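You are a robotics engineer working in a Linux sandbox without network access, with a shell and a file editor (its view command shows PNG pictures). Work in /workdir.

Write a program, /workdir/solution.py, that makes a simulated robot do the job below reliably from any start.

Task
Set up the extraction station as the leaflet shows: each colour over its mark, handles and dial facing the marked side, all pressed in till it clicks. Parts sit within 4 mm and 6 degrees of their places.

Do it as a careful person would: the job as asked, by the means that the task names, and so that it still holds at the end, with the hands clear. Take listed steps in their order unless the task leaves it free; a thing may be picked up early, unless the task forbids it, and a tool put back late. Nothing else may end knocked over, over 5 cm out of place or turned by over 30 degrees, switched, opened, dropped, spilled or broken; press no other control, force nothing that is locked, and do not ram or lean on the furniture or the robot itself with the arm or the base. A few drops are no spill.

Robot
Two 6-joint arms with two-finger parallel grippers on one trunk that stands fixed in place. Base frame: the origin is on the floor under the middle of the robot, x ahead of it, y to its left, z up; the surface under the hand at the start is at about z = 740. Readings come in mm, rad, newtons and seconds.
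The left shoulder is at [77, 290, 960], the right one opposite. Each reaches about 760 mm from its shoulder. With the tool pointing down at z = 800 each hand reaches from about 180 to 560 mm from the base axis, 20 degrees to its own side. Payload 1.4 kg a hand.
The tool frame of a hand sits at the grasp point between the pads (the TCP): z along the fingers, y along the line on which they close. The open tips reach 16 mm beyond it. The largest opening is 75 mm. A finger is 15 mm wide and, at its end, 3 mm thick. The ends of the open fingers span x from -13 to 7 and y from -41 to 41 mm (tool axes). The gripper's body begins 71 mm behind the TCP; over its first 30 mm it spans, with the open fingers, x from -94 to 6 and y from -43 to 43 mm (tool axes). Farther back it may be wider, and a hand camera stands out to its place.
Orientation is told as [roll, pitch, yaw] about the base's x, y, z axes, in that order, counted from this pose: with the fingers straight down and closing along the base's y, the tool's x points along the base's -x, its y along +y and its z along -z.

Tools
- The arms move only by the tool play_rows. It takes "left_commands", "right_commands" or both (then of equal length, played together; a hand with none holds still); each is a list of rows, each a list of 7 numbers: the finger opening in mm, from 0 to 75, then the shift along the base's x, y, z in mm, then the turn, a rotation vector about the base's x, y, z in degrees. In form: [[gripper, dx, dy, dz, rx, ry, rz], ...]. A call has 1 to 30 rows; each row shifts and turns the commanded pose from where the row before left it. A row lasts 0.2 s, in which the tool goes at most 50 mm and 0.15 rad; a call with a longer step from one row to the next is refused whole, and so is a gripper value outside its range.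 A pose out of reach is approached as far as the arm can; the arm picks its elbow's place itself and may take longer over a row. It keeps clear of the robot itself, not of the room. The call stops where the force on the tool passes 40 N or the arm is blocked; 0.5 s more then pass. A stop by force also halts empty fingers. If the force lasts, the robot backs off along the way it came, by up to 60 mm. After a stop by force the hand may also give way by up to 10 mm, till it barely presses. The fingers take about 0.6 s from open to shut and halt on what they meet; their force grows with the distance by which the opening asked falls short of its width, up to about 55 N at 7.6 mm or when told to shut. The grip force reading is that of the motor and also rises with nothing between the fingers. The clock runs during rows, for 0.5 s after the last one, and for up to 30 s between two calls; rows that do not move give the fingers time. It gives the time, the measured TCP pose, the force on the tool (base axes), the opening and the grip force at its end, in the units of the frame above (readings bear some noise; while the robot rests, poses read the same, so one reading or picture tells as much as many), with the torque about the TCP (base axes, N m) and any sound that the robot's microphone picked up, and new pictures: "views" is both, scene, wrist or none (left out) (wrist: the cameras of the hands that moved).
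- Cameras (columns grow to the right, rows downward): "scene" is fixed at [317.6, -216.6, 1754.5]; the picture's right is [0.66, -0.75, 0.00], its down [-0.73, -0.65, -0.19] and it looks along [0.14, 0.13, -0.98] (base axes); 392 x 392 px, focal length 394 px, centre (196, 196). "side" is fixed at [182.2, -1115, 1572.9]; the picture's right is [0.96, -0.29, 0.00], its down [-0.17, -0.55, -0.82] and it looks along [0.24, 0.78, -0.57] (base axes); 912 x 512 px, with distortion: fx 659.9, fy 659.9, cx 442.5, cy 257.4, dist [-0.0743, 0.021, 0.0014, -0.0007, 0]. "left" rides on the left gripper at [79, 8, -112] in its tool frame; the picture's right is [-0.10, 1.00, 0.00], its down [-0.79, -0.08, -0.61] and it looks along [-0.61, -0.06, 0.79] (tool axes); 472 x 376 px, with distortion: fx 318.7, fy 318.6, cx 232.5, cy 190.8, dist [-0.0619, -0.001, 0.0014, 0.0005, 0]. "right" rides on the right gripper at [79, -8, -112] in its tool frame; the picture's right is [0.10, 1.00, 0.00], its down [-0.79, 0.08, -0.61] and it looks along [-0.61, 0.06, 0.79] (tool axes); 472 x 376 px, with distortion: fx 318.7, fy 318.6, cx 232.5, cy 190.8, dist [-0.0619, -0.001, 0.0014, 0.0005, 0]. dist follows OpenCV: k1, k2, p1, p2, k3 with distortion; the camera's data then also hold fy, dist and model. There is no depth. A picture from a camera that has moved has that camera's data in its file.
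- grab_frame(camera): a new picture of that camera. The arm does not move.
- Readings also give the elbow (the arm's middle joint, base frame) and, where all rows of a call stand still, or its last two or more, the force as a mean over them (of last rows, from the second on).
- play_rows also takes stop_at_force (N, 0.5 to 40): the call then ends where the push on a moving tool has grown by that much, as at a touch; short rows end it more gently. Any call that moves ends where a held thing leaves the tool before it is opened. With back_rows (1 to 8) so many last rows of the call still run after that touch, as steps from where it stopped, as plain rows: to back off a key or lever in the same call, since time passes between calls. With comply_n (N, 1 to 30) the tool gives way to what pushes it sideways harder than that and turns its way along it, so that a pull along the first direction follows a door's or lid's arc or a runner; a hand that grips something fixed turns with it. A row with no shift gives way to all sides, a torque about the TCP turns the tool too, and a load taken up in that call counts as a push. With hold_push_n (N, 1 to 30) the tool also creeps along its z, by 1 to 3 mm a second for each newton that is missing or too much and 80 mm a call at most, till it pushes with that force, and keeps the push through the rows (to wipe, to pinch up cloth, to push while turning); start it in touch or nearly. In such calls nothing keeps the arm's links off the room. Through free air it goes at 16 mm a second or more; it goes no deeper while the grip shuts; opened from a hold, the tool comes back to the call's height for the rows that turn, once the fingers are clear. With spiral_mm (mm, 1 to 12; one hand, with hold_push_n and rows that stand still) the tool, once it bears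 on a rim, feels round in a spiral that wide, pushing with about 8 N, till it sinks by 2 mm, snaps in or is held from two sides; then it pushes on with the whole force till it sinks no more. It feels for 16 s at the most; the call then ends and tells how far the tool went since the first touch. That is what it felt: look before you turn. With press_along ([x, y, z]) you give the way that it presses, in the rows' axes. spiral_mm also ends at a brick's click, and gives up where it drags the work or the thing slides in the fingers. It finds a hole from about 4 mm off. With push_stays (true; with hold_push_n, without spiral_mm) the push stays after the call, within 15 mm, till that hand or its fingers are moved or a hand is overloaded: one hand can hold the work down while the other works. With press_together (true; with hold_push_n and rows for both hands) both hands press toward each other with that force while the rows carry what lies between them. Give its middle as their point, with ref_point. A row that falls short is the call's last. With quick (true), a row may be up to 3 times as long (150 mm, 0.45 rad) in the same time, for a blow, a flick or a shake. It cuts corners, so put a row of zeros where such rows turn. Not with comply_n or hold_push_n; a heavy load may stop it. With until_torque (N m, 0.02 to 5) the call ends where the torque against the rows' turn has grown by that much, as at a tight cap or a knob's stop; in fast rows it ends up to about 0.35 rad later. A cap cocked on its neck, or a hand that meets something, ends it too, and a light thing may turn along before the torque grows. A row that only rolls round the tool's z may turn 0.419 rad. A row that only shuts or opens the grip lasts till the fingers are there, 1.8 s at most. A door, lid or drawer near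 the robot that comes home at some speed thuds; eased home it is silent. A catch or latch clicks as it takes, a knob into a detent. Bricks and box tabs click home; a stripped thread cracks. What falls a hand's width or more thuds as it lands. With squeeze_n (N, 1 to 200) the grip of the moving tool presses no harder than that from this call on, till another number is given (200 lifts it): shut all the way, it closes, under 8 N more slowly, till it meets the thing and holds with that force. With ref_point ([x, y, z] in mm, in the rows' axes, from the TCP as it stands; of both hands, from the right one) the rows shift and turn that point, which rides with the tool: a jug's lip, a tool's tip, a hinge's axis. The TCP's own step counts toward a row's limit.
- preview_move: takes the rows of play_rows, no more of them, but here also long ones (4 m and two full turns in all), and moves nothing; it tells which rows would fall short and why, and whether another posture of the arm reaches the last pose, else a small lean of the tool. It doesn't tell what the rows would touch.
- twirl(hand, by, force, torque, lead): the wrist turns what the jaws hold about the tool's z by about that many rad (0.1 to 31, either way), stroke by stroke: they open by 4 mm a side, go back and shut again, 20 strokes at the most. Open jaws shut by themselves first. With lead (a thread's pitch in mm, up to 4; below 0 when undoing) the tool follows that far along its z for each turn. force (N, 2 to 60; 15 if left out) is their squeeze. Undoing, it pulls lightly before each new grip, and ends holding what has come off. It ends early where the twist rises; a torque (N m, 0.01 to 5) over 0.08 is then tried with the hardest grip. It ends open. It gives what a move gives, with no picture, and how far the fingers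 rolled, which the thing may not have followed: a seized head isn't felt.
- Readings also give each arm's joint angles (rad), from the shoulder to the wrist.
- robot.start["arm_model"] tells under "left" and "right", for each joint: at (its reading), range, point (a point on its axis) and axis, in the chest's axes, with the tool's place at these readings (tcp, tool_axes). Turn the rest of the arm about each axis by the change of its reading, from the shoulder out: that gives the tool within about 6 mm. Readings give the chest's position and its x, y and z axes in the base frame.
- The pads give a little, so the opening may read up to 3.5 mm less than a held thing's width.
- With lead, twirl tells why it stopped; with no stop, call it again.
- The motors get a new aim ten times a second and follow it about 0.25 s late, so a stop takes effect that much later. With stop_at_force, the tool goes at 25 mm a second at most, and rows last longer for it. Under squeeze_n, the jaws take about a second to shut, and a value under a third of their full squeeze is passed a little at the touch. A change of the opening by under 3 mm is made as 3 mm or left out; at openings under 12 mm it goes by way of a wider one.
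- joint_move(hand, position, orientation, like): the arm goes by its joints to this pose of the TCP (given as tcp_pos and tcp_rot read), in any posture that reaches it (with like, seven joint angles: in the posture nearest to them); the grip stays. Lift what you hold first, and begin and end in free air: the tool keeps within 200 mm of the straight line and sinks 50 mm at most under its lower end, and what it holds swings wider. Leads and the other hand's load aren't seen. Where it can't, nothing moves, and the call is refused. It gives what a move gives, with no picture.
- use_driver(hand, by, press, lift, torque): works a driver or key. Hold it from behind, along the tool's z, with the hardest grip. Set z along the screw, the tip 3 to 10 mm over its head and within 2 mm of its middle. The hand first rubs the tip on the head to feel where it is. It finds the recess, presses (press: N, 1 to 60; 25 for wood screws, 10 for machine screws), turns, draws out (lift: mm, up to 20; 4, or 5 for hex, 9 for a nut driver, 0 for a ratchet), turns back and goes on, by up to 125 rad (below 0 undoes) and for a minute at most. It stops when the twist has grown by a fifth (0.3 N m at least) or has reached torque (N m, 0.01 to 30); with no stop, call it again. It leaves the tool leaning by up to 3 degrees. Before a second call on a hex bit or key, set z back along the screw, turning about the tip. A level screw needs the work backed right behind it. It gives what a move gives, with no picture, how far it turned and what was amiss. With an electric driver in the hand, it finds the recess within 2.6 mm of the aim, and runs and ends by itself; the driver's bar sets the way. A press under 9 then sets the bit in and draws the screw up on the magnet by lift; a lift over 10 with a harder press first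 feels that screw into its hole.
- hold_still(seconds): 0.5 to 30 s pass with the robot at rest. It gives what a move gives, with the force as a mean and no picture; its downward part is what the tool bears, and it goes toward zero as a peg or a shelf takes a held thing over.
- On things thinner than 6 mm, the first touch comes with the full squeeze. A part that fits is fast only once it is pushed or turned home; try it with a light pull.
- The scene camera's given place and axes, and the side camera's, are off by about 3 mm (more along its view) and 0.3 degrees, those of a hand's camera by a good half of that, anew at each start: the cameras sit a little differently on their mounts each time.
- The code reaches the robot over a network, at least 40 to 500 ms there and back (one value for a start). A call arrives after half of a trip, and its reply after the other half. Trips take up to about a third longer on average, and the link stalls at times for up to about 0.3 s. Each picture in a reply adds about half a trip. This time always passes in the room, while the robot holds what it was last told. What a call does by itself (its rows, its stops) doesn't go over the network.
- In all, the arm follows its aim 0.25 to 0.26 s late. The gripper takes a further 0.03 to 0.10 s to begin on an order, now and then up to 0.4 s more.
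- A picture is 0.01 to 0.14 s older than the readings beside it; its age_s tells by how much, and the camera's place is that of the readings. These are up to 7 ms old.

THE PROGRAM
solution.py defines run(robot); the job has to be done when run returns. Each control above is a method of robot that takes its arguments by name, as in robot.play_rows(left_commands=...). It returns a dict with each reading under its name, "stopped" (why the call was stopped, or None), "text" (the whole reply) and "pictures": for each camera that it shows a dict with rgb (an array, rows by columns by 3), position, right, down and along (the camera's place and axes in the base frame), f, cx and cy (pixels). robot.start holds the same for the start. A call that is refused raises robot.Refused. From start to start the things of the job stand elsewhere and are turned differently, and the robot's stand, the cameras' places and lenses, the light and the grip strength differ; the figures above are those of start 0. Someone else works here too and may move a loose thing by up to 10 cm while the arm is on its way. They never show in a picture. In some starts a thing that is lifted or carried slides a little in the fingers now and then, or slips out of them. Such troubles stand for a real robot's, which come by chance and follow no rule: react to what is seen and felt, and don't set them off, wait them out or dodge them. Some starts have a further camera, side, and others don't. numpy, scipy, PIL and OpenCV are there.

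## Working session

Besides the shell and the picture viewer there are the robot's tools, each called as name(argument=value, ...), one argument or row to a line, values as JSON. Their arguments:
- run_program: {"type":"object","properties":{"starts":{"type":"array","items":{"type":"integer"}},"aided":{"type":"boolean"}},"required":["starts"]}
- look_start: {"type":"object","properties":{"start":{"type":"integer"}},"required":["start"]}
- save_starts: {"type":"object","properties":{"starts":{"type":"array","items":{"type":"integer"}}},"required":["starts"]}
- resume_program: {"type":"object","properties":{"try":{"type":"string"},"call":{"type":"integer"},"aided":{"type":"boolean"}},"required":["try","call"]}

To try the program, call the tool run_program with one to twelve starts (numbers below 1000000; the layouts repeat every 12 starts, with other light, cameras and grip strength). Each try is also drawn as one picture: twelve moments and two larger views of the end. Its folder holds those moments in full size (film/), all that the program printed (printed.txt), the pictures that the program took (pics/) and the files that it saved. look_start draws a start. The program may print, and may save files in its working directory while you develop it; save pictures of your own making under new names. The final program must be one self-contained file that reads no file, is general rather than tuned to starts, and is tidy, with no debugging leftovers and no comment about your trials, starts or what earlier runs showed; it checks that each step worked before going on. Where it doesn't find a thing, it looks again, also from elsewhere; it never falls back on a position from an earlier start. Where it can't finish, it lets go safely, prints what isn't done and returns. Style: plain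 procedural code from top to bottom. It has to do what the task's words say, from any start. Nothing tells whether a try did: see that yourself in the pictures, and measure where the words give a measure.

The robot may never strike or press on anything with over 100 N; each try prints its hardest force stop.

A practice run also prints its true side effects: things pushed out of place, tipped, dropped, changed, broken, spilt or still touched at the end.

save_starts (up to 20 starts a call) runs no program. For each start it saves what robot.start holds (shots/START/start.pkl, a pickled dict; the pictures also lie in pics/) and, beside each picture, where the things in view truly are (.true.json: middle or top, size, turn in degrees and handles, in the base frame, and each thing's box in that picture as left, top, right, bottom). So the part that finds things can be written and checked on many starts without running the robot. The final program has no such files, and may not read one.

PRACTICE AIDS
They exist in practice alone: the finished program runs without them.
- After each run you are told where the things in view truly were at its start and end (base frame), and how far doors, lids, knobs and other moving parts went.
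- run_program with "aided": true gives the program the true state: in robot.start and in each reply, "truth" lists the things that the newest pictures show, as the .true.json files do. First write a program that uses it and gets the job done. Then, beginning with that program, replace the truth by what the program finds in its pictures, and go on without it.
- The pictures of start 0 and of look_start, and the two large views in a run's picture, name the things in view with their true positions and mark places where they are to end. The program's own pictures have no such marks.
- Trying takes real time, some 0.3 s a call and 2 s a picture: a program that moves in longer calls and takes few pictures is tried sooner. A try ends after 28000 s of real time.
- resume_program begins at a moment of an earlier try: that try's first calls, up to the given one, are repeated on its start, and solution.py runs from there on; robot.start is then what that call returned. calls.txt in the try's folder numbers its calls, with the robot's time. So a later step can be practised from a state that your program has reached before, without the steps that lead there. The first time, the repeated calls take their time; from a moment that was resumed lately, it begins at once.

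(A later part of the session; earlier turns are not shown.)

View /workdir/v/a.png

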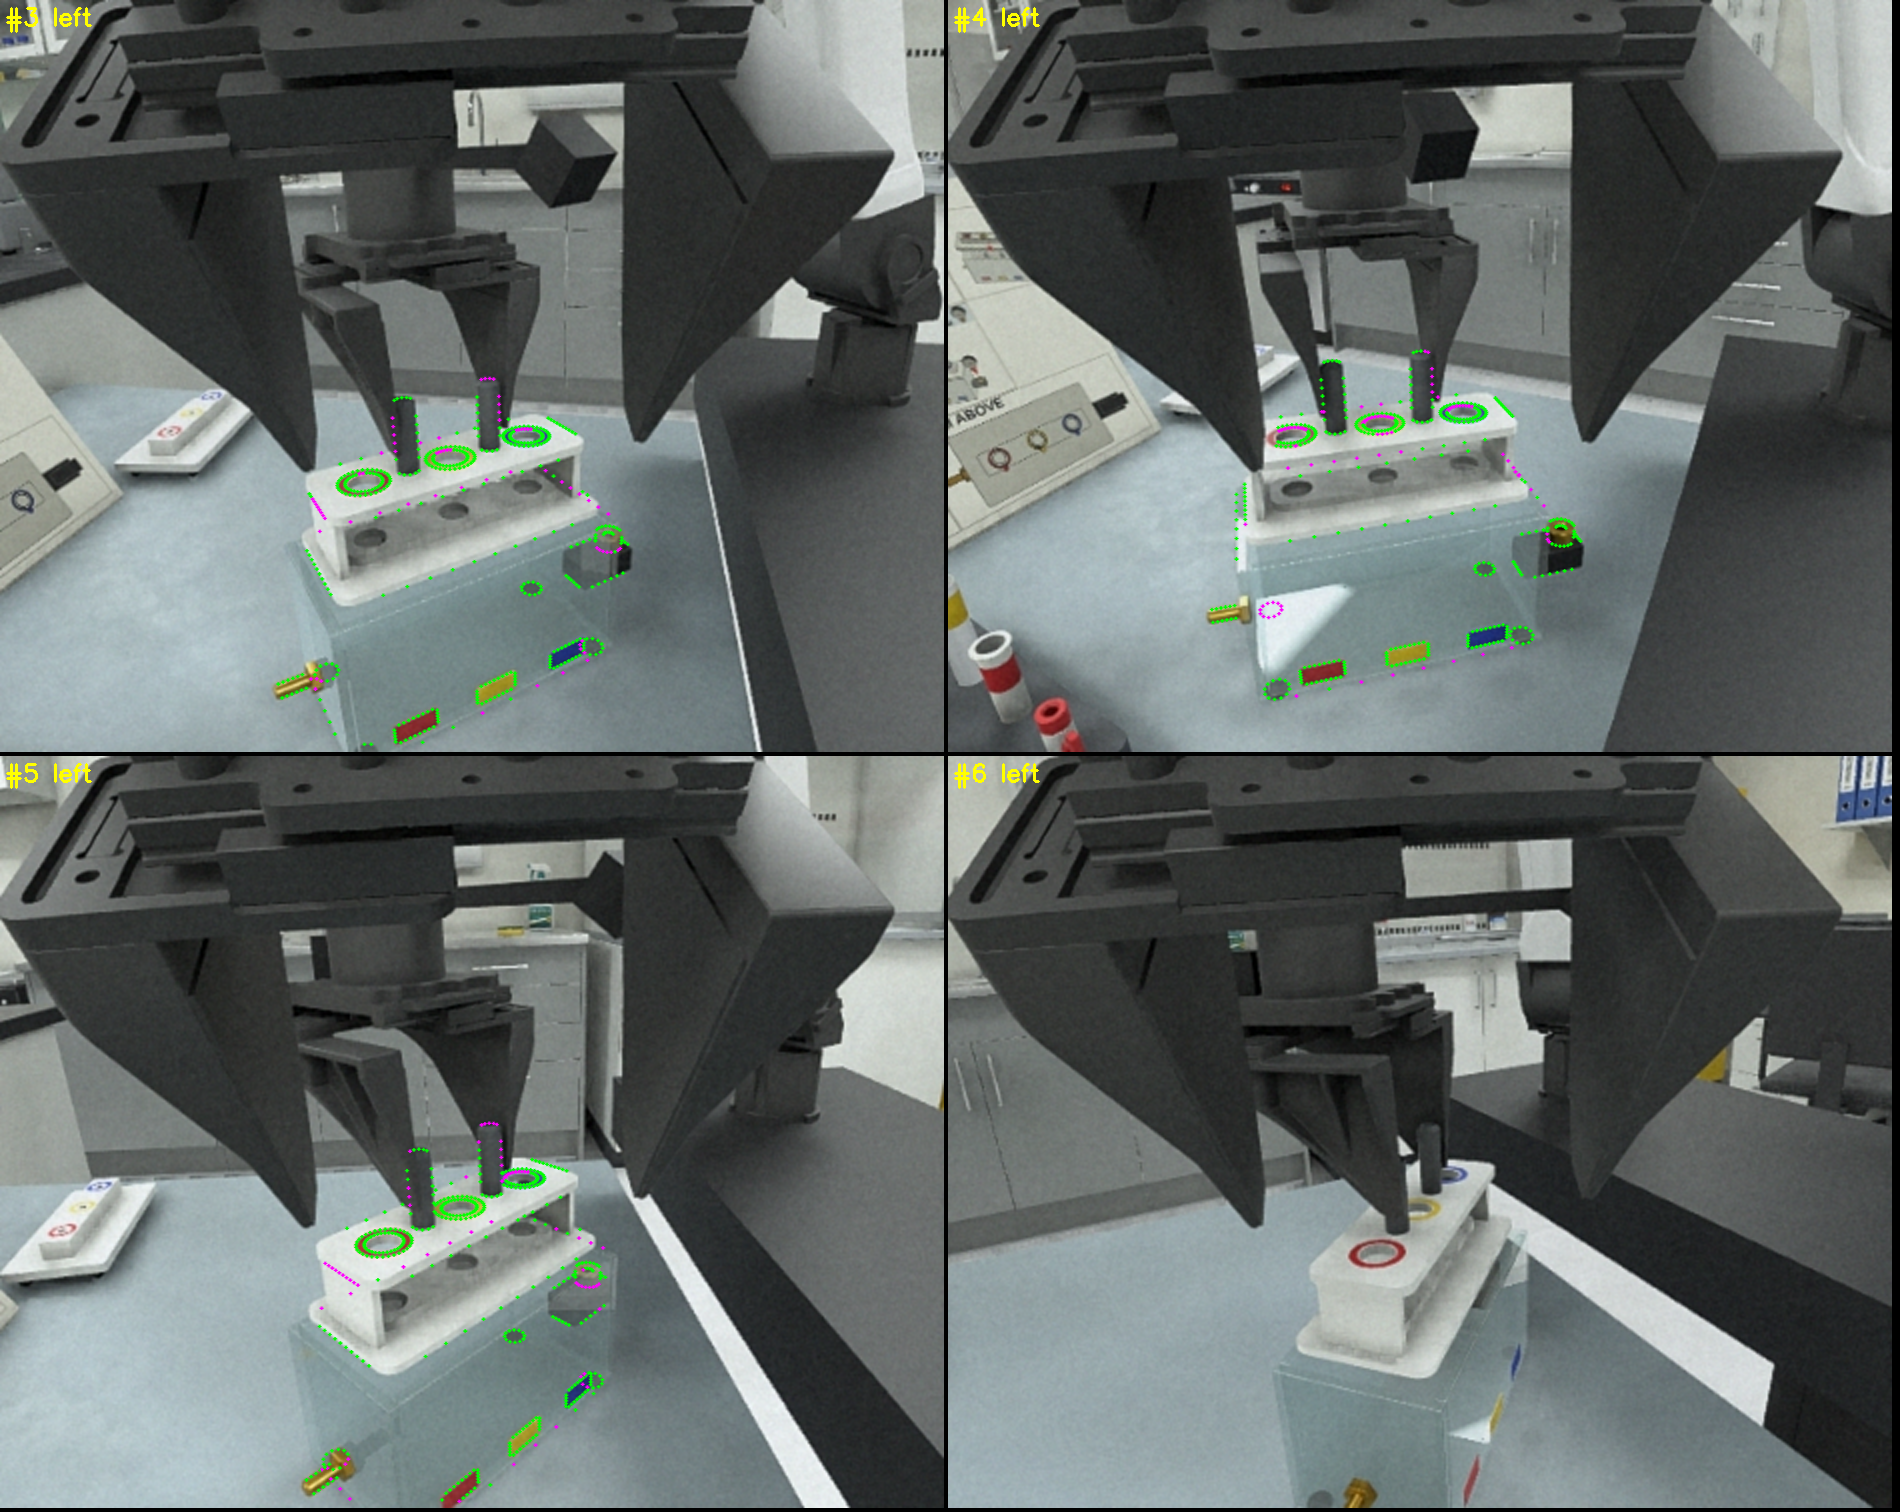

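```bash
cd /workdir && ls && cat build.py && cat src/a_vision.py
```

```text
an1.py
an2.py
an3.py
an4.py
build.py
cal1.py
cal2.py
cal3.py
cal4.py
crop.py
dev.py
fin.py
geo.py
hdr.py
kin.py
lay.py
lib.py
mont.py
pics
runs
shots
show.py
solution.py
src
start0
t_search.py
tank_obs.pkl
top.py
v
vis.py
import sys,re
# build.py main_file [final]
final=len(sys.argv)>2 and sys.argv[2]=='final'
fs=['src/a_vision.py','src/b_models.py','src/c_arm.py']+([] if final else ['src/d_debug.py'])+['src/'+f for f in sys.argv[1].split(',')]
t=''.join(open(f).read() for f in fs)
if final: t=''.join(l for l in t.splitlines(True) if not l.rstrip().endswith('#DBG'))
else: t+='''

_run = run
def run(robot):
    try: _run(robot)
    finally: dbg_save()
'''
if len(sys.argv)>2 and not final:
    import base64
    t=t.replace('STATE = None','STATE = %r'%base64.b64encode(open(sys.argv[2],'rb').read()))
open('solution.py','w').write(t);compile(t,'solution.py','exec');print(len(t.splitlines()),'lines')
"""Sets up the extraction station: rack, tubes, top, stopcocks, cartridges, gauge.

Poses are 4 x 4 matrices in mm. A thing's frame has its origin under its middle, X toward the
blue end and Z up; marks, handles and dial face its -Y. An arm's readings are off by some degrees,
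so each arm keeps its own map of the things and works from what its camera sees from close by.
"""
import cv2
import numpy as np
from scipy.ndimage import map_coordinates
from scipy.spatial.transform import Rotation

X, Y, Z = np.eye(3)
RED, YELLOW, BLUE, COLOUR, LIGHT, DARK, EDGE = range(7)
COLOURS = ('red', 'yellow', 'blue')
STATIONS = (-48, 0, 48)
BENCH = 740.0
inv, norm = np.linalg.inv, np.linalg.norm


# ---------------------------------------------------------------- geometry

def unit(v):
    return v / (norm(v, axis=-1, keepdims=True) + 1e-12)


def turn(v):
    return Rotation.from_rotvec(v).as_matrix()


def frame(p=(0, 0, 0), R=np.eye(3)):
    T = np.eye(4)
    T[:3, :3], T[:3, 3] = R, p
    return T


def flat(p, yaw=0.0):
    return frame(p, turn(Z * np.radians(yaw)))


def apply(T, p):
    return np.asarray(p, float) @ T[:3, :3].T + T[:3, 3]


def heading(T):
    return np.degrees(np.arctan2(T[1, 0], T[0, 0]))


def twist(A, B):
    """The shift and the turn, in base axes, that lead from pose A to pose B."""
    return np.r_[B[:3, 3] - A[:3, 3], Rotation.from_matrix(B[:3, :3] @ A[:3, :3].T).as_rotvec()]


def twisted(T, d):
    return frame(T[:3, 3] + d[:3], turn(d[3:]) @ T[:3, :3])


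def corners(lo, hi):
    return np.array([(x, y, z) for x in (lo[0], hi[0]) for y in (lo[1], hi[1]) for z in (lo[2], hi[2])], float)


# ---------------------------------------------------------------- pictures

def make_view(picture):
    rgb = picture['rgb'].astype(np.float32)
    r, g, b = np.moveaxis(rgb, 2, 0)
    hues = [r - np.maximum(g, b), np.minimum(r, g) - b, b - np.maximum(r, g)]
    light = rgb.mean(2)
    axes = np.array([picture['right'], picture['down'], picture['along']], float).T
    return dict(T=frame(picture['position'], Rotation.from_matrix(axes).as_matrix()),
                rgb=picture['rgb'],  #DBG
                f=np.array([picture['f'], picture.get('fy', picture['f'])]),
                c=np.array([picture['cx'], picture['cy']]),
                dist=np.array(picture.get('dist', np.zeros(5)), float),
                maps=np.array(hues + [np.max(hues, 0), light, -light, light]),
                value=rgb.max(2), free=np.ones(light.shape, np.uint8))


def project(view, p):
    c = apply(inv(view['T']), p)
    z = np.maximum(c[..., 2], 1.0)
    x, y = np.clip(c[..., 0] / z, -1.3, 1.3), np.clip(c[..., 1] / z, -1.3, 1.3)
    k1, k2, p1, p2, k3 = view['dist']
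    r = x * x + y * y
    s = 1 + r * (k1 + r * (k2 + r * k3))
    u = x * s + 2 * p1 * x * y + p2 * (r + 2 * x * x)
    v = y * s + 2 * p2 * x * y + p1 * (r + 2 * y * y)
    return np.stack([u, v], -1) * view['f'] + view['c']


def in_sight(view, uv):
    h, w = view['free'].shape
    u, v = np.round(uv[..., 0]).astype(int), np.round(uv[..., 1]).astype(int)
    return (u > 2) & (u < w - 3) & (v > 2) & (v < h - 3) & (view['free'][v.clip(0, h - 1), u.clip(0, w - 1)] > 0)


def covered(view, bodies, margin=3):
    """The view without what lies behind these convex bodies, each given by its corners."""
    free = view['free'].copy()
    for body in bodies:
        hull = cv2.convexHull(np.round(project(view, body)).astype(np.int32))
        cv2.fillConvexPoly(free, hull, 0)
        cv2.polylines(free, [hull], True, 0, 2 * margin)
    return dict(view, free=free)


def gripper_bodies(H, opening):
    tip = [(7.5, 0, 16), (7.5, 1.5, 16), (-6, 0, 17), (8, 6.2, -13), (8, 0, -13), (-24, 0, -13)]
    root = tip[3:] + [(8, 23.4, -54), (8, 25, -70), (8, 0, -70), (-50, 0, -44)]
    bodies = [(np.array(part) + Y * opening / 2) * [1, side, 1] for part in (tip, root) for side in (-1, 1)]
    return [apply(H, body) for body in bodies + [corners((-20, -60, -80), (8, 60, -58))]]


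# ---------------------------------------------------------------- contours
# A contour point is a row: place (3), tangent (3), the way to the side on which its channel
# reads higher (3), channel, shown. A model gives, for an eye in its frame, such rows and the
# solids that may hide them: boxes (low, high) and upright cylinders (x, y, radius, z0, z1).

def contour(p, tangent, inward, channel, shown=True):
    k = len(p)
    return np.column_stack([p, np.broadcast_to(tangent, (k, 3)), np.broadcast_to(inward, (k, 3)),
                            np.full(k, channel), np.broadcast_to(shown, k)])


def line(a, b, inward, channel, shown=True, k=8):
    a, b = np.array(a, float), np.array(b, float)
    return contour(a + np.outer((np.arange(k) + 1) / (k + 1), b - a), unit(b - a), inward, channel, shown)


def spokes(k, axis=Z):
    t = (np.arange(k) + .5) * 2 * np.pi / k
    return np.outer(np.cos(t), X) + np.outer(np.sin(t), np.cross(axis, X))


def circle(centre, r, side, channel, k=24, axis=Z, shown=True):
    e = spokes(k, axis)
    return contour(centre + r * e, np.cross(axis, e), side * e, channel, shown)


def rim(eye, centre, r, up, channel, half=1, k=20):
    """The near (half 1) or far (half -1) arc of a circle round an upright cylinder."""
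    e = spokes(k)
    return contour(centre + r * e, np.cross(Z, e), up * Z, channel, half * (e @ unit((eye - centre) * [1, 1, 0])) > .3)


def flanks(eye, foot, r, z0, z1, channel, k=6):
    """The two straight outlines of an upright cylinder."""
    d = (eye - foot) * [1, 1, 0]
    s = min(r / norm(d), .9)
    sides = [s * unit(d) + side * np.sqrt(1 - s * s) * np.cross(Z, unit(d)) for side in (-1, 1)]
    return np.vstack([line(foot + r * e + z0 * Z, foot + r * e + z1 * Z, -e, channel, k=k) for e in sides])


def outline(eye, lo, hi, channel, trim=0.0, k=10):
    """The level edges of a box that bound it as seen from the eye."""
    box, out = np.array([lo, hi], float), []
    for axis, side in ((0, -1), (0, 1), (1, -1), (1, 1)):
        a, b, inward = box[1].copy(), box[1].copy(), -side * np.eye(3)[axis]
        a[axis] = b[axis] = box[(side + 1) // 2, axis]
        a[1 - axis], b[1 - axis] = box[0, 1 - axis] + trim, box[1, 1 - axis] - trim
        if side * (eye[axis] - a[axis]) > 0:
            a[2], b[2], inward = box[0, 2], box[0, 2], Z
        out.append(line(a, b, inward, channel, k=k))
    return np.vstack(out)


def joined(*pieces):
    """One model made of several, each given as (model, place)."""
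    def model(eye):
        rows, solids = [], []
        for piece, place in pieces:
            place = np.array(place, float)
            c, s = piece(eye - place)
            rows.append(c + np.r_[place, np.zeros(8)])
            solids += [b + (place if len(b) == 2 else place[[0, 1, 0, 2, 2]] * [1, 1, 0, 1, 1]) for b in map(np.array, s)]
        return np.vstack(rows), solids
    return model


def obstacle(model):
    """A model that only hides things."""
    return lambda eye: (np.zeros((0, 11)), model(eye)[1])


def hidden(eye, p, solids):
    d = eye - p + 1e-9
    length, out = norm(d, axis=1), np.zeros(len(p), bool)
    for solid in solids:
        if len(solid) == 2:
            a, b = (solid[0] - p) / d, (solid[1] - p) / d
            t0, t1 = np.minimum(a, b).max(1), np.maximum(a, b).min(1)
        else:
            x, y, r, z0, z1 = solid
            o, dd = p[:, :2] - [x, y], (d[:, :2] ** 2).sum(1)
            mid = -(o * d[:, :2]).sum(1) / dd
            half = np.sqrt(np.maximum(mid ** 2 - ((o ** 2).sum(1) - r * r) / dd, 0))
            a, b = (z0 - p[:, 2]) / d[:, 2], (z1 - p[:, 2]) / d[:, 2]
            t0, t1 = np.maximum(mid - half, np.minimum(a, b)), np.minimum(mid + half, np.maximum(a, b))
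        out |= (t0 < 1) & ((t1 > t0) & (t0 * length > 3) | ((t1 - np.maximum(t0, 0)) * length > 6))
    return out


# ---------------------------------------------------------------- fitting

def find_edges(view, model, T, reach):
    """Looks across the model's contours, up to reach pixels, for the steps that they should show."""
    eye = apply(inv(T), view['T'][:3, 3])
    c, solids = model(eye)
    c = c[c[:, 10] > 0]
    uv = project(view, apply(T, c[:, :3]))
    along = unit(project(view, apply(T, c[:, :3] + .1 * c[:, 3:6])) - uv)
    across = along[:, ::-1] * [1, -1]
    side = ((project(view, apply(T, c[:, :3] + c[:, 6:9])) - uv) * across).sum(1)
    keep = in_sight(view, uv) & (np.abs(side) > .1) & ~hidden(eye, c[:, :3], solids)
    c, uv, along, across = c[keep], uv[keep], along[keep], (across * np.sign(side)[:, None])[keep]
    s = np.arange(-reach - 1.5, reach + 1.51, .5)
    grid = uv[:, None, None] + s[:, None, None] * across[:, None, None] + np.c_[[-1, 0, 1]] * along[:, None, None]
    channel = np.broadcast_to(c[:, 9, None, None], grid.shape[:3])
    profile = map_coordinates(view['maps'], [channel, grid[..., 1], grid[..., 0]], order=1, mode='nearest').mean(2)
    level = map_coordinates(view['value'], [grid[:, 2:-2, 1, 1], grid[:, 2:-2, 1, 0]], order=1, mode='nearest')
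    step = (profile[:, 4:] + profile[:, 3:-1] - profile[:, 1:-3] - profile[:, :-4]) / 2
    step = np.where(c[:, 9:10] == EDGE, np.abs(step), step)
    contrast, s, i = step / (level + 20), s[2:-2], np.arange(len(c))
    peak = (step[:, 1:-1] >= step[:, :-2]) & (step[:, 1:-1] > step[:, 2:]) & in_sight(view, grid[:, 3:-3, 1])
    k = np.argmax(peak * np.minimum(contrast[:, 1:-1], .25) * np.exp(-.5 * (s[1:-1] / reach) ** 2), 1) + 1
    before, at, after = step[i, k - 1], step[i, k], step[i, k + 1]
    weight = peak[i, k - 1] * np.clip((contrast[i, k] - .03) / .07, 0, 1)
    offset = np.where(weight > 0, s[k] + .25 * (before - after) / np.minimum(before - 2 * at + after, -1e-6), 0)
    return c[:, :3], uv + offset[:, None] * across, across, weight


def fit(view, model, T0, spread=(25, 25, 25, 6, 6, 15), reaches=(11, 8, 5, 3, 2, 2), pivot=(0, 0, 0)):
    """Moves the model from T0 onto the picture's edges; spread (mm, degrees) is how far off T0 may be.

    Gives the pose, the share of the contour points in sight that were met, and their number."""
    def pose(d):
        R = turn(d[3:])
        return T0 @ frame(pivot - R @ pivot + d[:3], R)

    def miss(d):
        return ((project(view, apply(pose(d), points)) - uv) * across).sum(1)

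    prior = np.diag(1 / np.r_[spread[:3], np.radians(spread[3:])] ** 2)
    d = np.zeros(6)
    for reach in reaches:
        points, uv, across, weight = find_edges(view, model, pose(d), reach)
        if weight.sum() < 6:
            return T0, 0.0, 0
        for scale in (reach / 2, reach / 3, reach / 4):
            e = miss(d)
            A = np.array([(miss(d + h) - e) / h.sum() for h in np.diag([.01] * 3 + [1e-4] * 3)]).T
            w = weight / (1 + (e / scale) ** 2) ** 2 / scale ** 2
            d = d - np.linalg.solve(A.T @ (A * w[:, None]) + prior, A.T @ (w * e) + prior @ d)
    met = weight * (np.abs(miss(d)) < 1)
    return pose(d), met.mean(), met.sum()


def spot_maps(view):
    """For each channel that spots use, how clearly each free pixel shows it, from 0 to 1."""
    hues = view['maps'][:LIGHT] / (view['value'] + 20)
    hues = (hues - np.median(hues, axis=(1, 2), keepdims=True).clip(0) - .1) / .15
    dark = (.8 - view['maps'][LIGHT] / np.median(view['maps'][LIGHT][view['free'] > 0])) / .15
    return {channel: (np.clip(m, 0, 1) * view['free']).astype(np.float32)
            for channel, m in [*enumerate(hues), (DARK, dark)]}


def spread_out(layer, channel, sigma):
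    layer = cv2.GaussianBlur(layer, (0, 0), sigma)
    return layer if channel == DARK else np.sqrt(np.minimum(layer, .4) / .4)


def aligned(view, spots, T, span=30):
    """T, moved by up to span mm across the line of sight to where its spots look most right."""
    maps = spot_maps(view)
    scale = view['f'][0] / max(apply(inv(view['T']), T[:3, 3])[2], 50)
    ticks = np.linspace(-span, span, 41) * scale
    du, dv = np.meshgrid(ticks, ticks)
    layers = {channel: spread_out(maps[channel], channel, 6 * scale) for channel in {spot[3] for spot in spots}}
    score = 0
    for x, y, z, channel, weight in spots:
        u, v = project(view, apply(T, (x, y, z)))
        score = score + weight * map_coordinates(layers[channel], [v + dv, u + du], order=1)
    k = np.argmax(score)
    return frame(view['T'][:3, :3] @ [du.flat[k], dv.flat[k], 0] / scale) @ T


def search(view, spots, centre, span, level, count):
    """Upright poses round a centre at which a thing's spots (x, y, z, channel, weight) look right."""
    cell, pad = 3.0, 45
    n = int(span / cell)
    ticks = np.arange(-n - pad, n + pad + 1) * cell
    gx, gy = np.meshgrid(centre[0] + ticks, centre[1] + ticks, indexing='ij')
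    maps = spot_maps(view)
    found = []
    for floor in (level - 22, level, level + 22):
        layers = {}
        for z, channel in {spot[2:4] for spot in spots}:
            uv = project(view, np.dstack([gx, gy, np.full_like(gx, floor + z)])).astype(np.float32)
            layers[z, channel] = spread_out(cv2.remap(maps[channel], uv[..., 0], uv[..., 1], cv2.INTER_LINEAR), channel, 7 / cell)
        for yaw in range(-180, 180, 6):
            score = 0
            for x, y, z, channel, weight in spots:
                i, j = np.round(apply(flat((0, 0, 0), yaw), (x, y, 0))[:2] / cell).astype(int) + pad
                score = score + weight * layers[z, channel][i:i + 2 * n + 1, j:j + 2 * n + 1]
            for _ in range(2):
                i, j = np.unravel_index(score.argmax(), score.shape)
                found.append((score[i, j], flat((gx[i + pad, j + pad], gy[i + pad, j + pad], floor), yaw)))
                score[max(i - 15, 0):i + 16, max(j - 15, 0):j + 16] = -9
    poses = []
    for score, T in sorted(found, key=lambda f: -f[0]):
        if score > .9 and len(poses) < count and all(
                norm(twist(T, other) * [1, 1, .3, 0, 0, 100]) > 25 for other in poses):
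            poses.append(T)
    return poses
```

```bash
cd /workdir && cat src/b_models.py src/c_arm.py
```

```text
# ---------------------------------------------------------------- the things

PORT = np.array([113.2, 0, 50.6])


def tank_model(eye):
    c = []
    for colour, x in enumerate(STATIONS):
        x0, x1, y, z0, z1 = x - 12.1, x + 12.1, -42.2, 9.4, 22
        c += [line((x0, y, z0), (x1, y, z0), Z, colour), line((x0, y, z1), (x1, y, z1), -Z, colour),
              line((x0, y, z0), (x0, y, z1), X, colour, k=5), line((x1, y, z0), (x1, y, z1), -X, colour, k=5)]
    foot = PORT * [1, 1, 0]
    c += [rim(eye, PORT, 8.5, -1, YELLOW, -1), flanks(eye, foot, 8.5, 41.5, 50.6, YELLOW, 3),
          rim(eye, foot + 41.5 * Z, 8.5, 1, YELLOW),
          circle(PORT - 1.5 * Z, 3.3, -1, DARK, 12, shown=spokes(12) @ unit((eye - PORT) * [1, 1, 0]) < 0),
          outline(eye, (84, -11.5, 24.2), (124.4, 11.5, 41.5), DARK, 2, 6)]
    c += [circle(np.array([x, y, .5]), 7, -1, DARK, 12) for x in (-74, 74) for y in (-33, 33)]
    a, b = np.array([-108, 0, 32.3]), np.array([-90, 0, 32.3])
    e = unit(np.cross(X, eye - a))
    c += [line(a + side * 3.6 * e, b + side * 3.6 * e, -side * e, YELLOW, k=6) for side in (-1, 1)]
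    c.append(outline(eye, (-84, -42, 2), (84, 42, 92), EDGE, 2, 8))
    return np.vstack(c), [(113.2, 0, 8.5, 41.5, 47.6), ((84, -11.5, 24.2), (124.4, 11.5, 41.5))]


def rack_model(eye):
    c = [outline(eye, (-72.5, -25, 36.7), (72.5, 25, 42.2), LIGHT, 9), outline(eye, (-76.5, -34, 0), (76.5, 34, 5), LIGHT, 9)]
    for colour, x in enumerate(STATIONS):
        centre = np.array([x, 0, 42.2])
        c += [circle(centre, 13, -1, colour, 32), circle(centre, 9.2, 1, colour, 32)]
    for foot in (-24 * X, 24 * X):
        c += [flanks(eye, foot, 5.8, 44, 76, DARK), rim(eye, foot + 42.2 * Z, 5.8, 1, DARK, k=12),
              rim(eye, foot + 80 * Z, 4.6, -1, DARK, -1, k=12)]
    return np.vstack(c), [(-24, 0, 6.3, 42.2, 80), (24, 0, 6.3, 42.2, 80), ((-72.5, -25, 36.7), (72.5, 25, 42.2)),
                          ((-72, -20, 4), (-66, 20, 41)), ((66, -20, 4), (72, 20, 41))]


def top_model(eye):
    c = [outline(eye, (-85, -43, 12), (85, 43, 20), LIGHT, 6)]
    for colour, x in enumerate(STATIONS):
        centre = np.array([x, 0, 37])
        c += [circle(centre, 11.3, -1, colour, 32), circle(centre, 7.4, 1, colour, 32), circle(centre, 3, -1, DARK, 12)]
    for side in (-1, 1):
        c += [line((-68, 13 * side, 37), (68, 13 * side, 37), -side * Y, LIGHT, side * eye[1] > 30),
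              line((-79, 43 * side, 20), (79, 43 * side, 20), -side * Y, LIGHT, side * eye[1] > 90)]
    return np.vstack(c), [((-68, -13, 20), (68, 13, 37)), ((-84, -42, 13), (84, 42, 19))]


def block_model(eye):
    return outline(eye, (-66, -88, 0), (66, 88, 26), DARK, 8, 16), [((-65, -87, 1), (65, 87, 25.5))]


def band(eye, r, z0, z1, colour, k=6):
    return np.vstack([flanks(eye, 0 * Z, r, z0, z1, colour, k), rim(eye, z0 * Z, r, 1, colour)])


def tube_model(eye, colour):
    return np.vstack([band(eye, 8.1, 52.4, 70, colour), rim(eye, 70 * Z, 8.1, -1, colour),
                      flanks(eye, 0 * Z, 8.1, 14, 50, LIGHT)]), [(0, 0, 8.2, 8, 75)]


def cartridge_model(eye, colour):
    return np.vstack([band(eye, 7.8, 42.3, 57.9, colour), rim(eye, 57.9 * Z, 7.8, -1, colour),
                      circle(66 * Z, 6.4, 1, LIGHT, 16), rim(eye, 66 * Z, 9.3, -1, LIGHT, -1),
                      flanks(eye, 0 * Z, 7.6, 22, 42, LIGHT)]), [(0, 0, 7.5, 12, 63)]


def stopcock_model(eye, colour):
    lo, hi = np.array([-2.1, -15.8, 9.4]), np.array([2.1, -10.2, 26.5])
    c = [band(eye, 6.9, 26.5, 34.7, colour, 4), rim(eye, 34.7 * Z, 6.9, -1, colour, -1), outline(eye, lo, hi, colour, .5, 3)]
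    for p in corners(lo, hi)[::2]:
        out = np.sign(p - (lo + hi) / 2) * [1, 1, 0]
        facing = out * (eye - p) > 0
        c.append(line(p, p + Z * 17.1, -unit(out), colour, facing[0] != facing[1], 5))
    return np.vstack(c), [(0, 0, 6.9, 8, 33), (lo, hi)]


def gauge_model(eye, colour):
    centre = 41 * Z
    lean = spokes(32, Y) @ unit(eye - centre)
    return np.vstack([circle(centre - 7.8 * Y, 18, -1, LIGHT, 32, Y, eye[1] < -20),
                      circle(centre + 7.8 * Y, 19.8, -1, DARK, 32, Y, lean * eye[1] < -.15 * abs(eye[1])),
                      circle(centre - 7.8 * Y, 19.8, -1, DARK, 32, Y, lean * eye[1] > .15 * abs(eye[1]))]), []


PART_MODELS = dict(tube=tube_model, cartridge=cartridge_model, stopcock=stopcock_model, gauge=gauge_model)
STAND_ROWS = dict(stopcock=(-66, 18, 31), cartridge=(-22, 4, 50), tube=(22, 12, 61))  # y, foot's z, band over foot


def part_model(kind, colour):
    return lambda eye: PART_MODELS[kind](eye, colour)


def full_stock():
    stock = [dict(kind=kind, colour=COLOUR, place=np.array([x, y, z]))
             for kind, (y, z, _) in STAND_ROWS.items() for x in (-44, 0, 44)]
    return stock + [dict(kind='gauge', colour=COLOUR, place=np.array([0, 66, 18]))]


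def stand_model(stock):
    return joined((block_model, (0, 0, 0)), *[(part_model(p['kind'], p['colour']), p['place']) for p in stock])


def stand_spots(stock):
    spots = [(*p['place'][:2], p['place'][2] + STAND_ROWS[p['kind']][2], p['colour'], .5) for p in stock if p['kind'] != 'gauge']
    spots += [(x, y, 20, DARK, .25) for x in (-58, -22, 22, 58) for y in (-80, -44, 0, 44, 80)]
    return spots + [(x, y, 20, DARK, -.15) for x in (-84, 84) for y in (-60, 0, 60)] + [
        (x, y, 20, DARK, -.15) for x in (-40, 0, 40) for y in (-115, 110)]


def ring_spots(y, z):
    return [(x, y, z, colour, 1) for colour, x in enumerate(STATIONS)]


# ---------------------------------------------------------------- the arms
# The joints are springs with friction: each trails its aim by LAG, on the side it came from.
# Every path is therefore aimed that much ahead, and a push is made by aiming past the stop.

JOINTS = [0, 1, 3, 4, 5, 6]
LAG = np.array([6, 13, 12, 9, 7, 10]) * 1e-3  # rad
STIFFNESS = np.array([80, 80, 80, 10, 10, 10]) * 1e3  # N mm per rad
DOWN = np.diag([-1., 1, -1])
SIDE = dict(left=1, right=-1)
S = {}  # the robot, its last reply, and under each hand's name that arm's state


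class Trouble(Exception):
    """A step can't be finished."""


def tool(p, pitch, yaw):
    """A hand at p whose fingers lean by pitch toward the heading yaw."""
    return frame(p, Rotation.from_euler('yz', [-pitch, yaw], degrees=True).as_matrix() @ DOWN)


def raised(T, height):
    return frame(Z * height) @ T


def reading(hand):
    reply = S['reply']
    return frame(reply[hand + '_tcp_pos'], Rotation.from_euler('xyz', reply[hand + '_tcp_rot']).as_matrix() @ DOWN)


def pose(hand):
    """The hand's reading, with the lean taken out that its camera has shown it to have."""
    return twisted(reading(hand), np.r_[0, 0, 0, S[hand]['skew']])


def as_read(hand, T):
    return twisted(T, np.r_[0, 0, 0, -S[hand]['skew']])


def angles(hand):
    return np.array(S['reply'][hand + '_joint angles'])[JOINTS]


def width(hand):
    return S['reply'][hand + '_width']


def chain(hand, q):
    """The tool's pose and Jacobian at these joint angles."""
    model, T, axes, points = S[hand]['model'], S['chest'], [], []
    for j, angle in zip(JOINTS, q):
        axis, point = unit(np.array(model['axis'][j])), np.array(model['point'][j])
        axes.append(T[:3, :3] @ axis)
        points.append(apply(T, point))
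        R = turn(axis * (angle - model['at'][j]))
        T = T @ frame(point - R @ point, R)
    T = T @ frame(model['tcp'], Rotation.from_matrix(np.array(model['tool_axes']).T).as_matrix())
    return T, np.hstack([np.cross(axes, T[:3, 3] - np.array(points)), axes]).T


def solve(hand, T, q=None):
    """Joint angles and Jacobian for a pose, and whether the arm gets there with room to spare."""
    low, high = np.array(S[hand]['model']['range'])[JOINTS].T
    q, scale = angles(hand) if q is None else q, np.array([1, 1, 1, 200, 200, 200])
    for _ in range(40):
        at, J = chain(hand, q)
        e, A = twist(at, as_read(hand, T)) * scale, J * scale[:, None]
        if norm(e) < .02:
            break
        step = np.linalg.solve(A.T @ A + 30 * np.eye(6), A.T @ e)
        q = np.clip(q + step * min(1, .3 / np.abs(step).max()), low, high)
    return q, J, norm(e) < 1 and np.all(q > low + [.05, .05, .5, .05, .05, .05]) and np.all(q < high - .05)


def call(name, **arguments):
    S['reply'] = getattr(S['robot'], name)(**arguments)
    dbg_call(name, arguments)  #DBG
    return S['reply']


def jump(hand, T):
    """Goes through free air by the joints, which also makes the arm's aim known."""
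    T = as_read(hand, T)
    rot = Rotation.from_matrix(T[:3, :3] @ DOWN).as_euler('xyz')
    call('joint_move', hand=hand, position=T[:3, 3].tolist(), orientation=rot.tolist())
    S[hand].update(aim=T, lag=np.zeros(6))


def aim_at(hand, T, J, longest=48):
    """The rows that take the aim to where it holds the hand at T, with the force that it is to bring to bear."""
    arm = S[hand]
    wrench = np.r_[arm['force'], np.cross(T[:3, :3] @ arm['lever'], arm['force'])]
    aim = twisted(as_read(hand, T), J @ (arm['lag'] + arm['sag'] + J.T @ wrench / STIFFNESS))
    step, arm['aim'] = twist(arm['aim'], aim), aim
    n = int(max(norm(step[:3]) / longest, norm(step[3:]) / min(.145, longest / 150))) + 1
    return [[float(arm['opening']), *(step[:3] / n).tolist(), *np.degrees(step[3:] / n).tolist()]] * n


def path(hand, legs):
    """The rows that lead straight through the legs, each a pose and a pace in mm per row."""
    arm, rows, start = S[hand], [], pose(hand)
    q = solve(hand, start)[0]
    for goal, pace in legs:
        d = twist(start, goal)
        n = int(max(norm(d[:3]) / pace, norm(d[3:]) / min(.12, pace / 150))) + 1
        for k in range(1, n + 1):
            T, before = twisted(start, d * k / n), q
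            q, J, _ = solve(hand, T, q)
            arm['lag'] = np.where(np.abs(q - before) > .003 / n, np.sign(q - before) * LAG, arm['lag'])
            rows += aim_at(hand, T, J)
        start = goal
    return rows


def bearing(hand, T, force, lever=None, pace=8):
    """The rows after which a hand resting at T bears on a point of its frame with this force."""
    S[hand].update(force=np.array(force, float), lever=S[hand]['lever'] if lever is None else lever)
    return aim_at(hand, T, solve(hand, T)[1], pace)


def play(hand, rows, **options):
    """Plays the rows; tells whether all of them were played out."""
    for k in range(0, len(rows), 30):
        reply = call('play_rows', **{hand + '_commands': rows[k:k + 30]}, **options)
        if reply['stopped'] or 'out of reach' in reply['text']:
            S[hand]['aim'] = reading(hand)
            return False
    return True


def move(hand, *legs, opening=None):
    if opening is not None:
        S[hand]['opening'] = opening
    return play(hand, path(hand, legs))


def grip(hand, opening):
    S[hand]['opening'] = opening
    play(hand, [[float(opening)] + [0.0] * 6] * 2)
    return width(hand)


def run_up(hand, T, way, length=22):
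    """Where to start from so that every joint comes to T moving as it would to go on along way."""
    q, J, _ = solve(hand, T)
    rate = np.linalg.solve(J, np.r_[way, 0, 0, 0])
    sign = np.where(np.abs(rate) > 1e-4, np.sign(rate), 1)
    return twisted(T, -J @ (sign * np.maximum(np.abs(rate) * length, .016)))


def settle(hand, T, way=-Z, within=1.5, tries=3):
    """Comes to rest at T, always from the same side, and learns how far off the aim that ends."""
    for _ in range(tries):
        move(hand, (run_up(hand, T, way), 25), (T, 7))
        e = twist(pose(hand), T)
        S[hand]['sag'] = np.clip(S[hand]['sag'] + .5 * np.linalg.solve(solve(hand, T)[1], e), -.03, .03)
        dbg('settle', hand, e[:3], np.degrees(e[3:]), 'sag', S[hand]['sag'] * 1e3)  #DBG
        if norm(e[:3]) < within:
            break


def snap(hand):
    """A new picture from that hand's camera, without what its fingers hide; H is the hand's pose in it."""
    picture = S['robot'].grab_frame(camera=hand)['pictures'][hand]
    view = make_view(picture)
    H = twisted(view['T'] @ inv(S[hand]['mount']), np.r_[0, 0, 0, S[hand]['skew']])
    view = covered(dict(view, T=H @ S[hand]['mount'], H=H), gripper_bodies(H, width(hand)), 5)
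    dbg_view(hand, view, picture)  #DBG
    return view


def levelled(hand, H, T):
    """T stands upright in truth, so its lean as seen from H is the hand's: takes it out of both."""
    R = turn(np.cross(T[:3, 2], Z))
    S[hand]['skew'] = Rotation.from_matrix(R @ turn(S[hand]['skew'])).as_rotvec()
    return frame(H[:3, 3] - R @ H[:3, 3], R) @ T


def wake(robot):
    start = robot.start
    if dbg_resume(robot): return  #DBG
    S.update(robot=robot, reply=start, chest=frame(start['chest position'], np.array(start['chest axes']).T))
    for hand in SIDE:
        S[hand] = dict(model=start['arm_model'][hand], mount=inv(reading(hand)) @ make_view(start['pictures'][hand])['T'],
                       aim=reading(hand), lag=np.zeros(6), sag=np.zeros(6), skew=np.zeros(3),
                       force=np.zeros(3), lever=np.zeros(3), opening=75)
```

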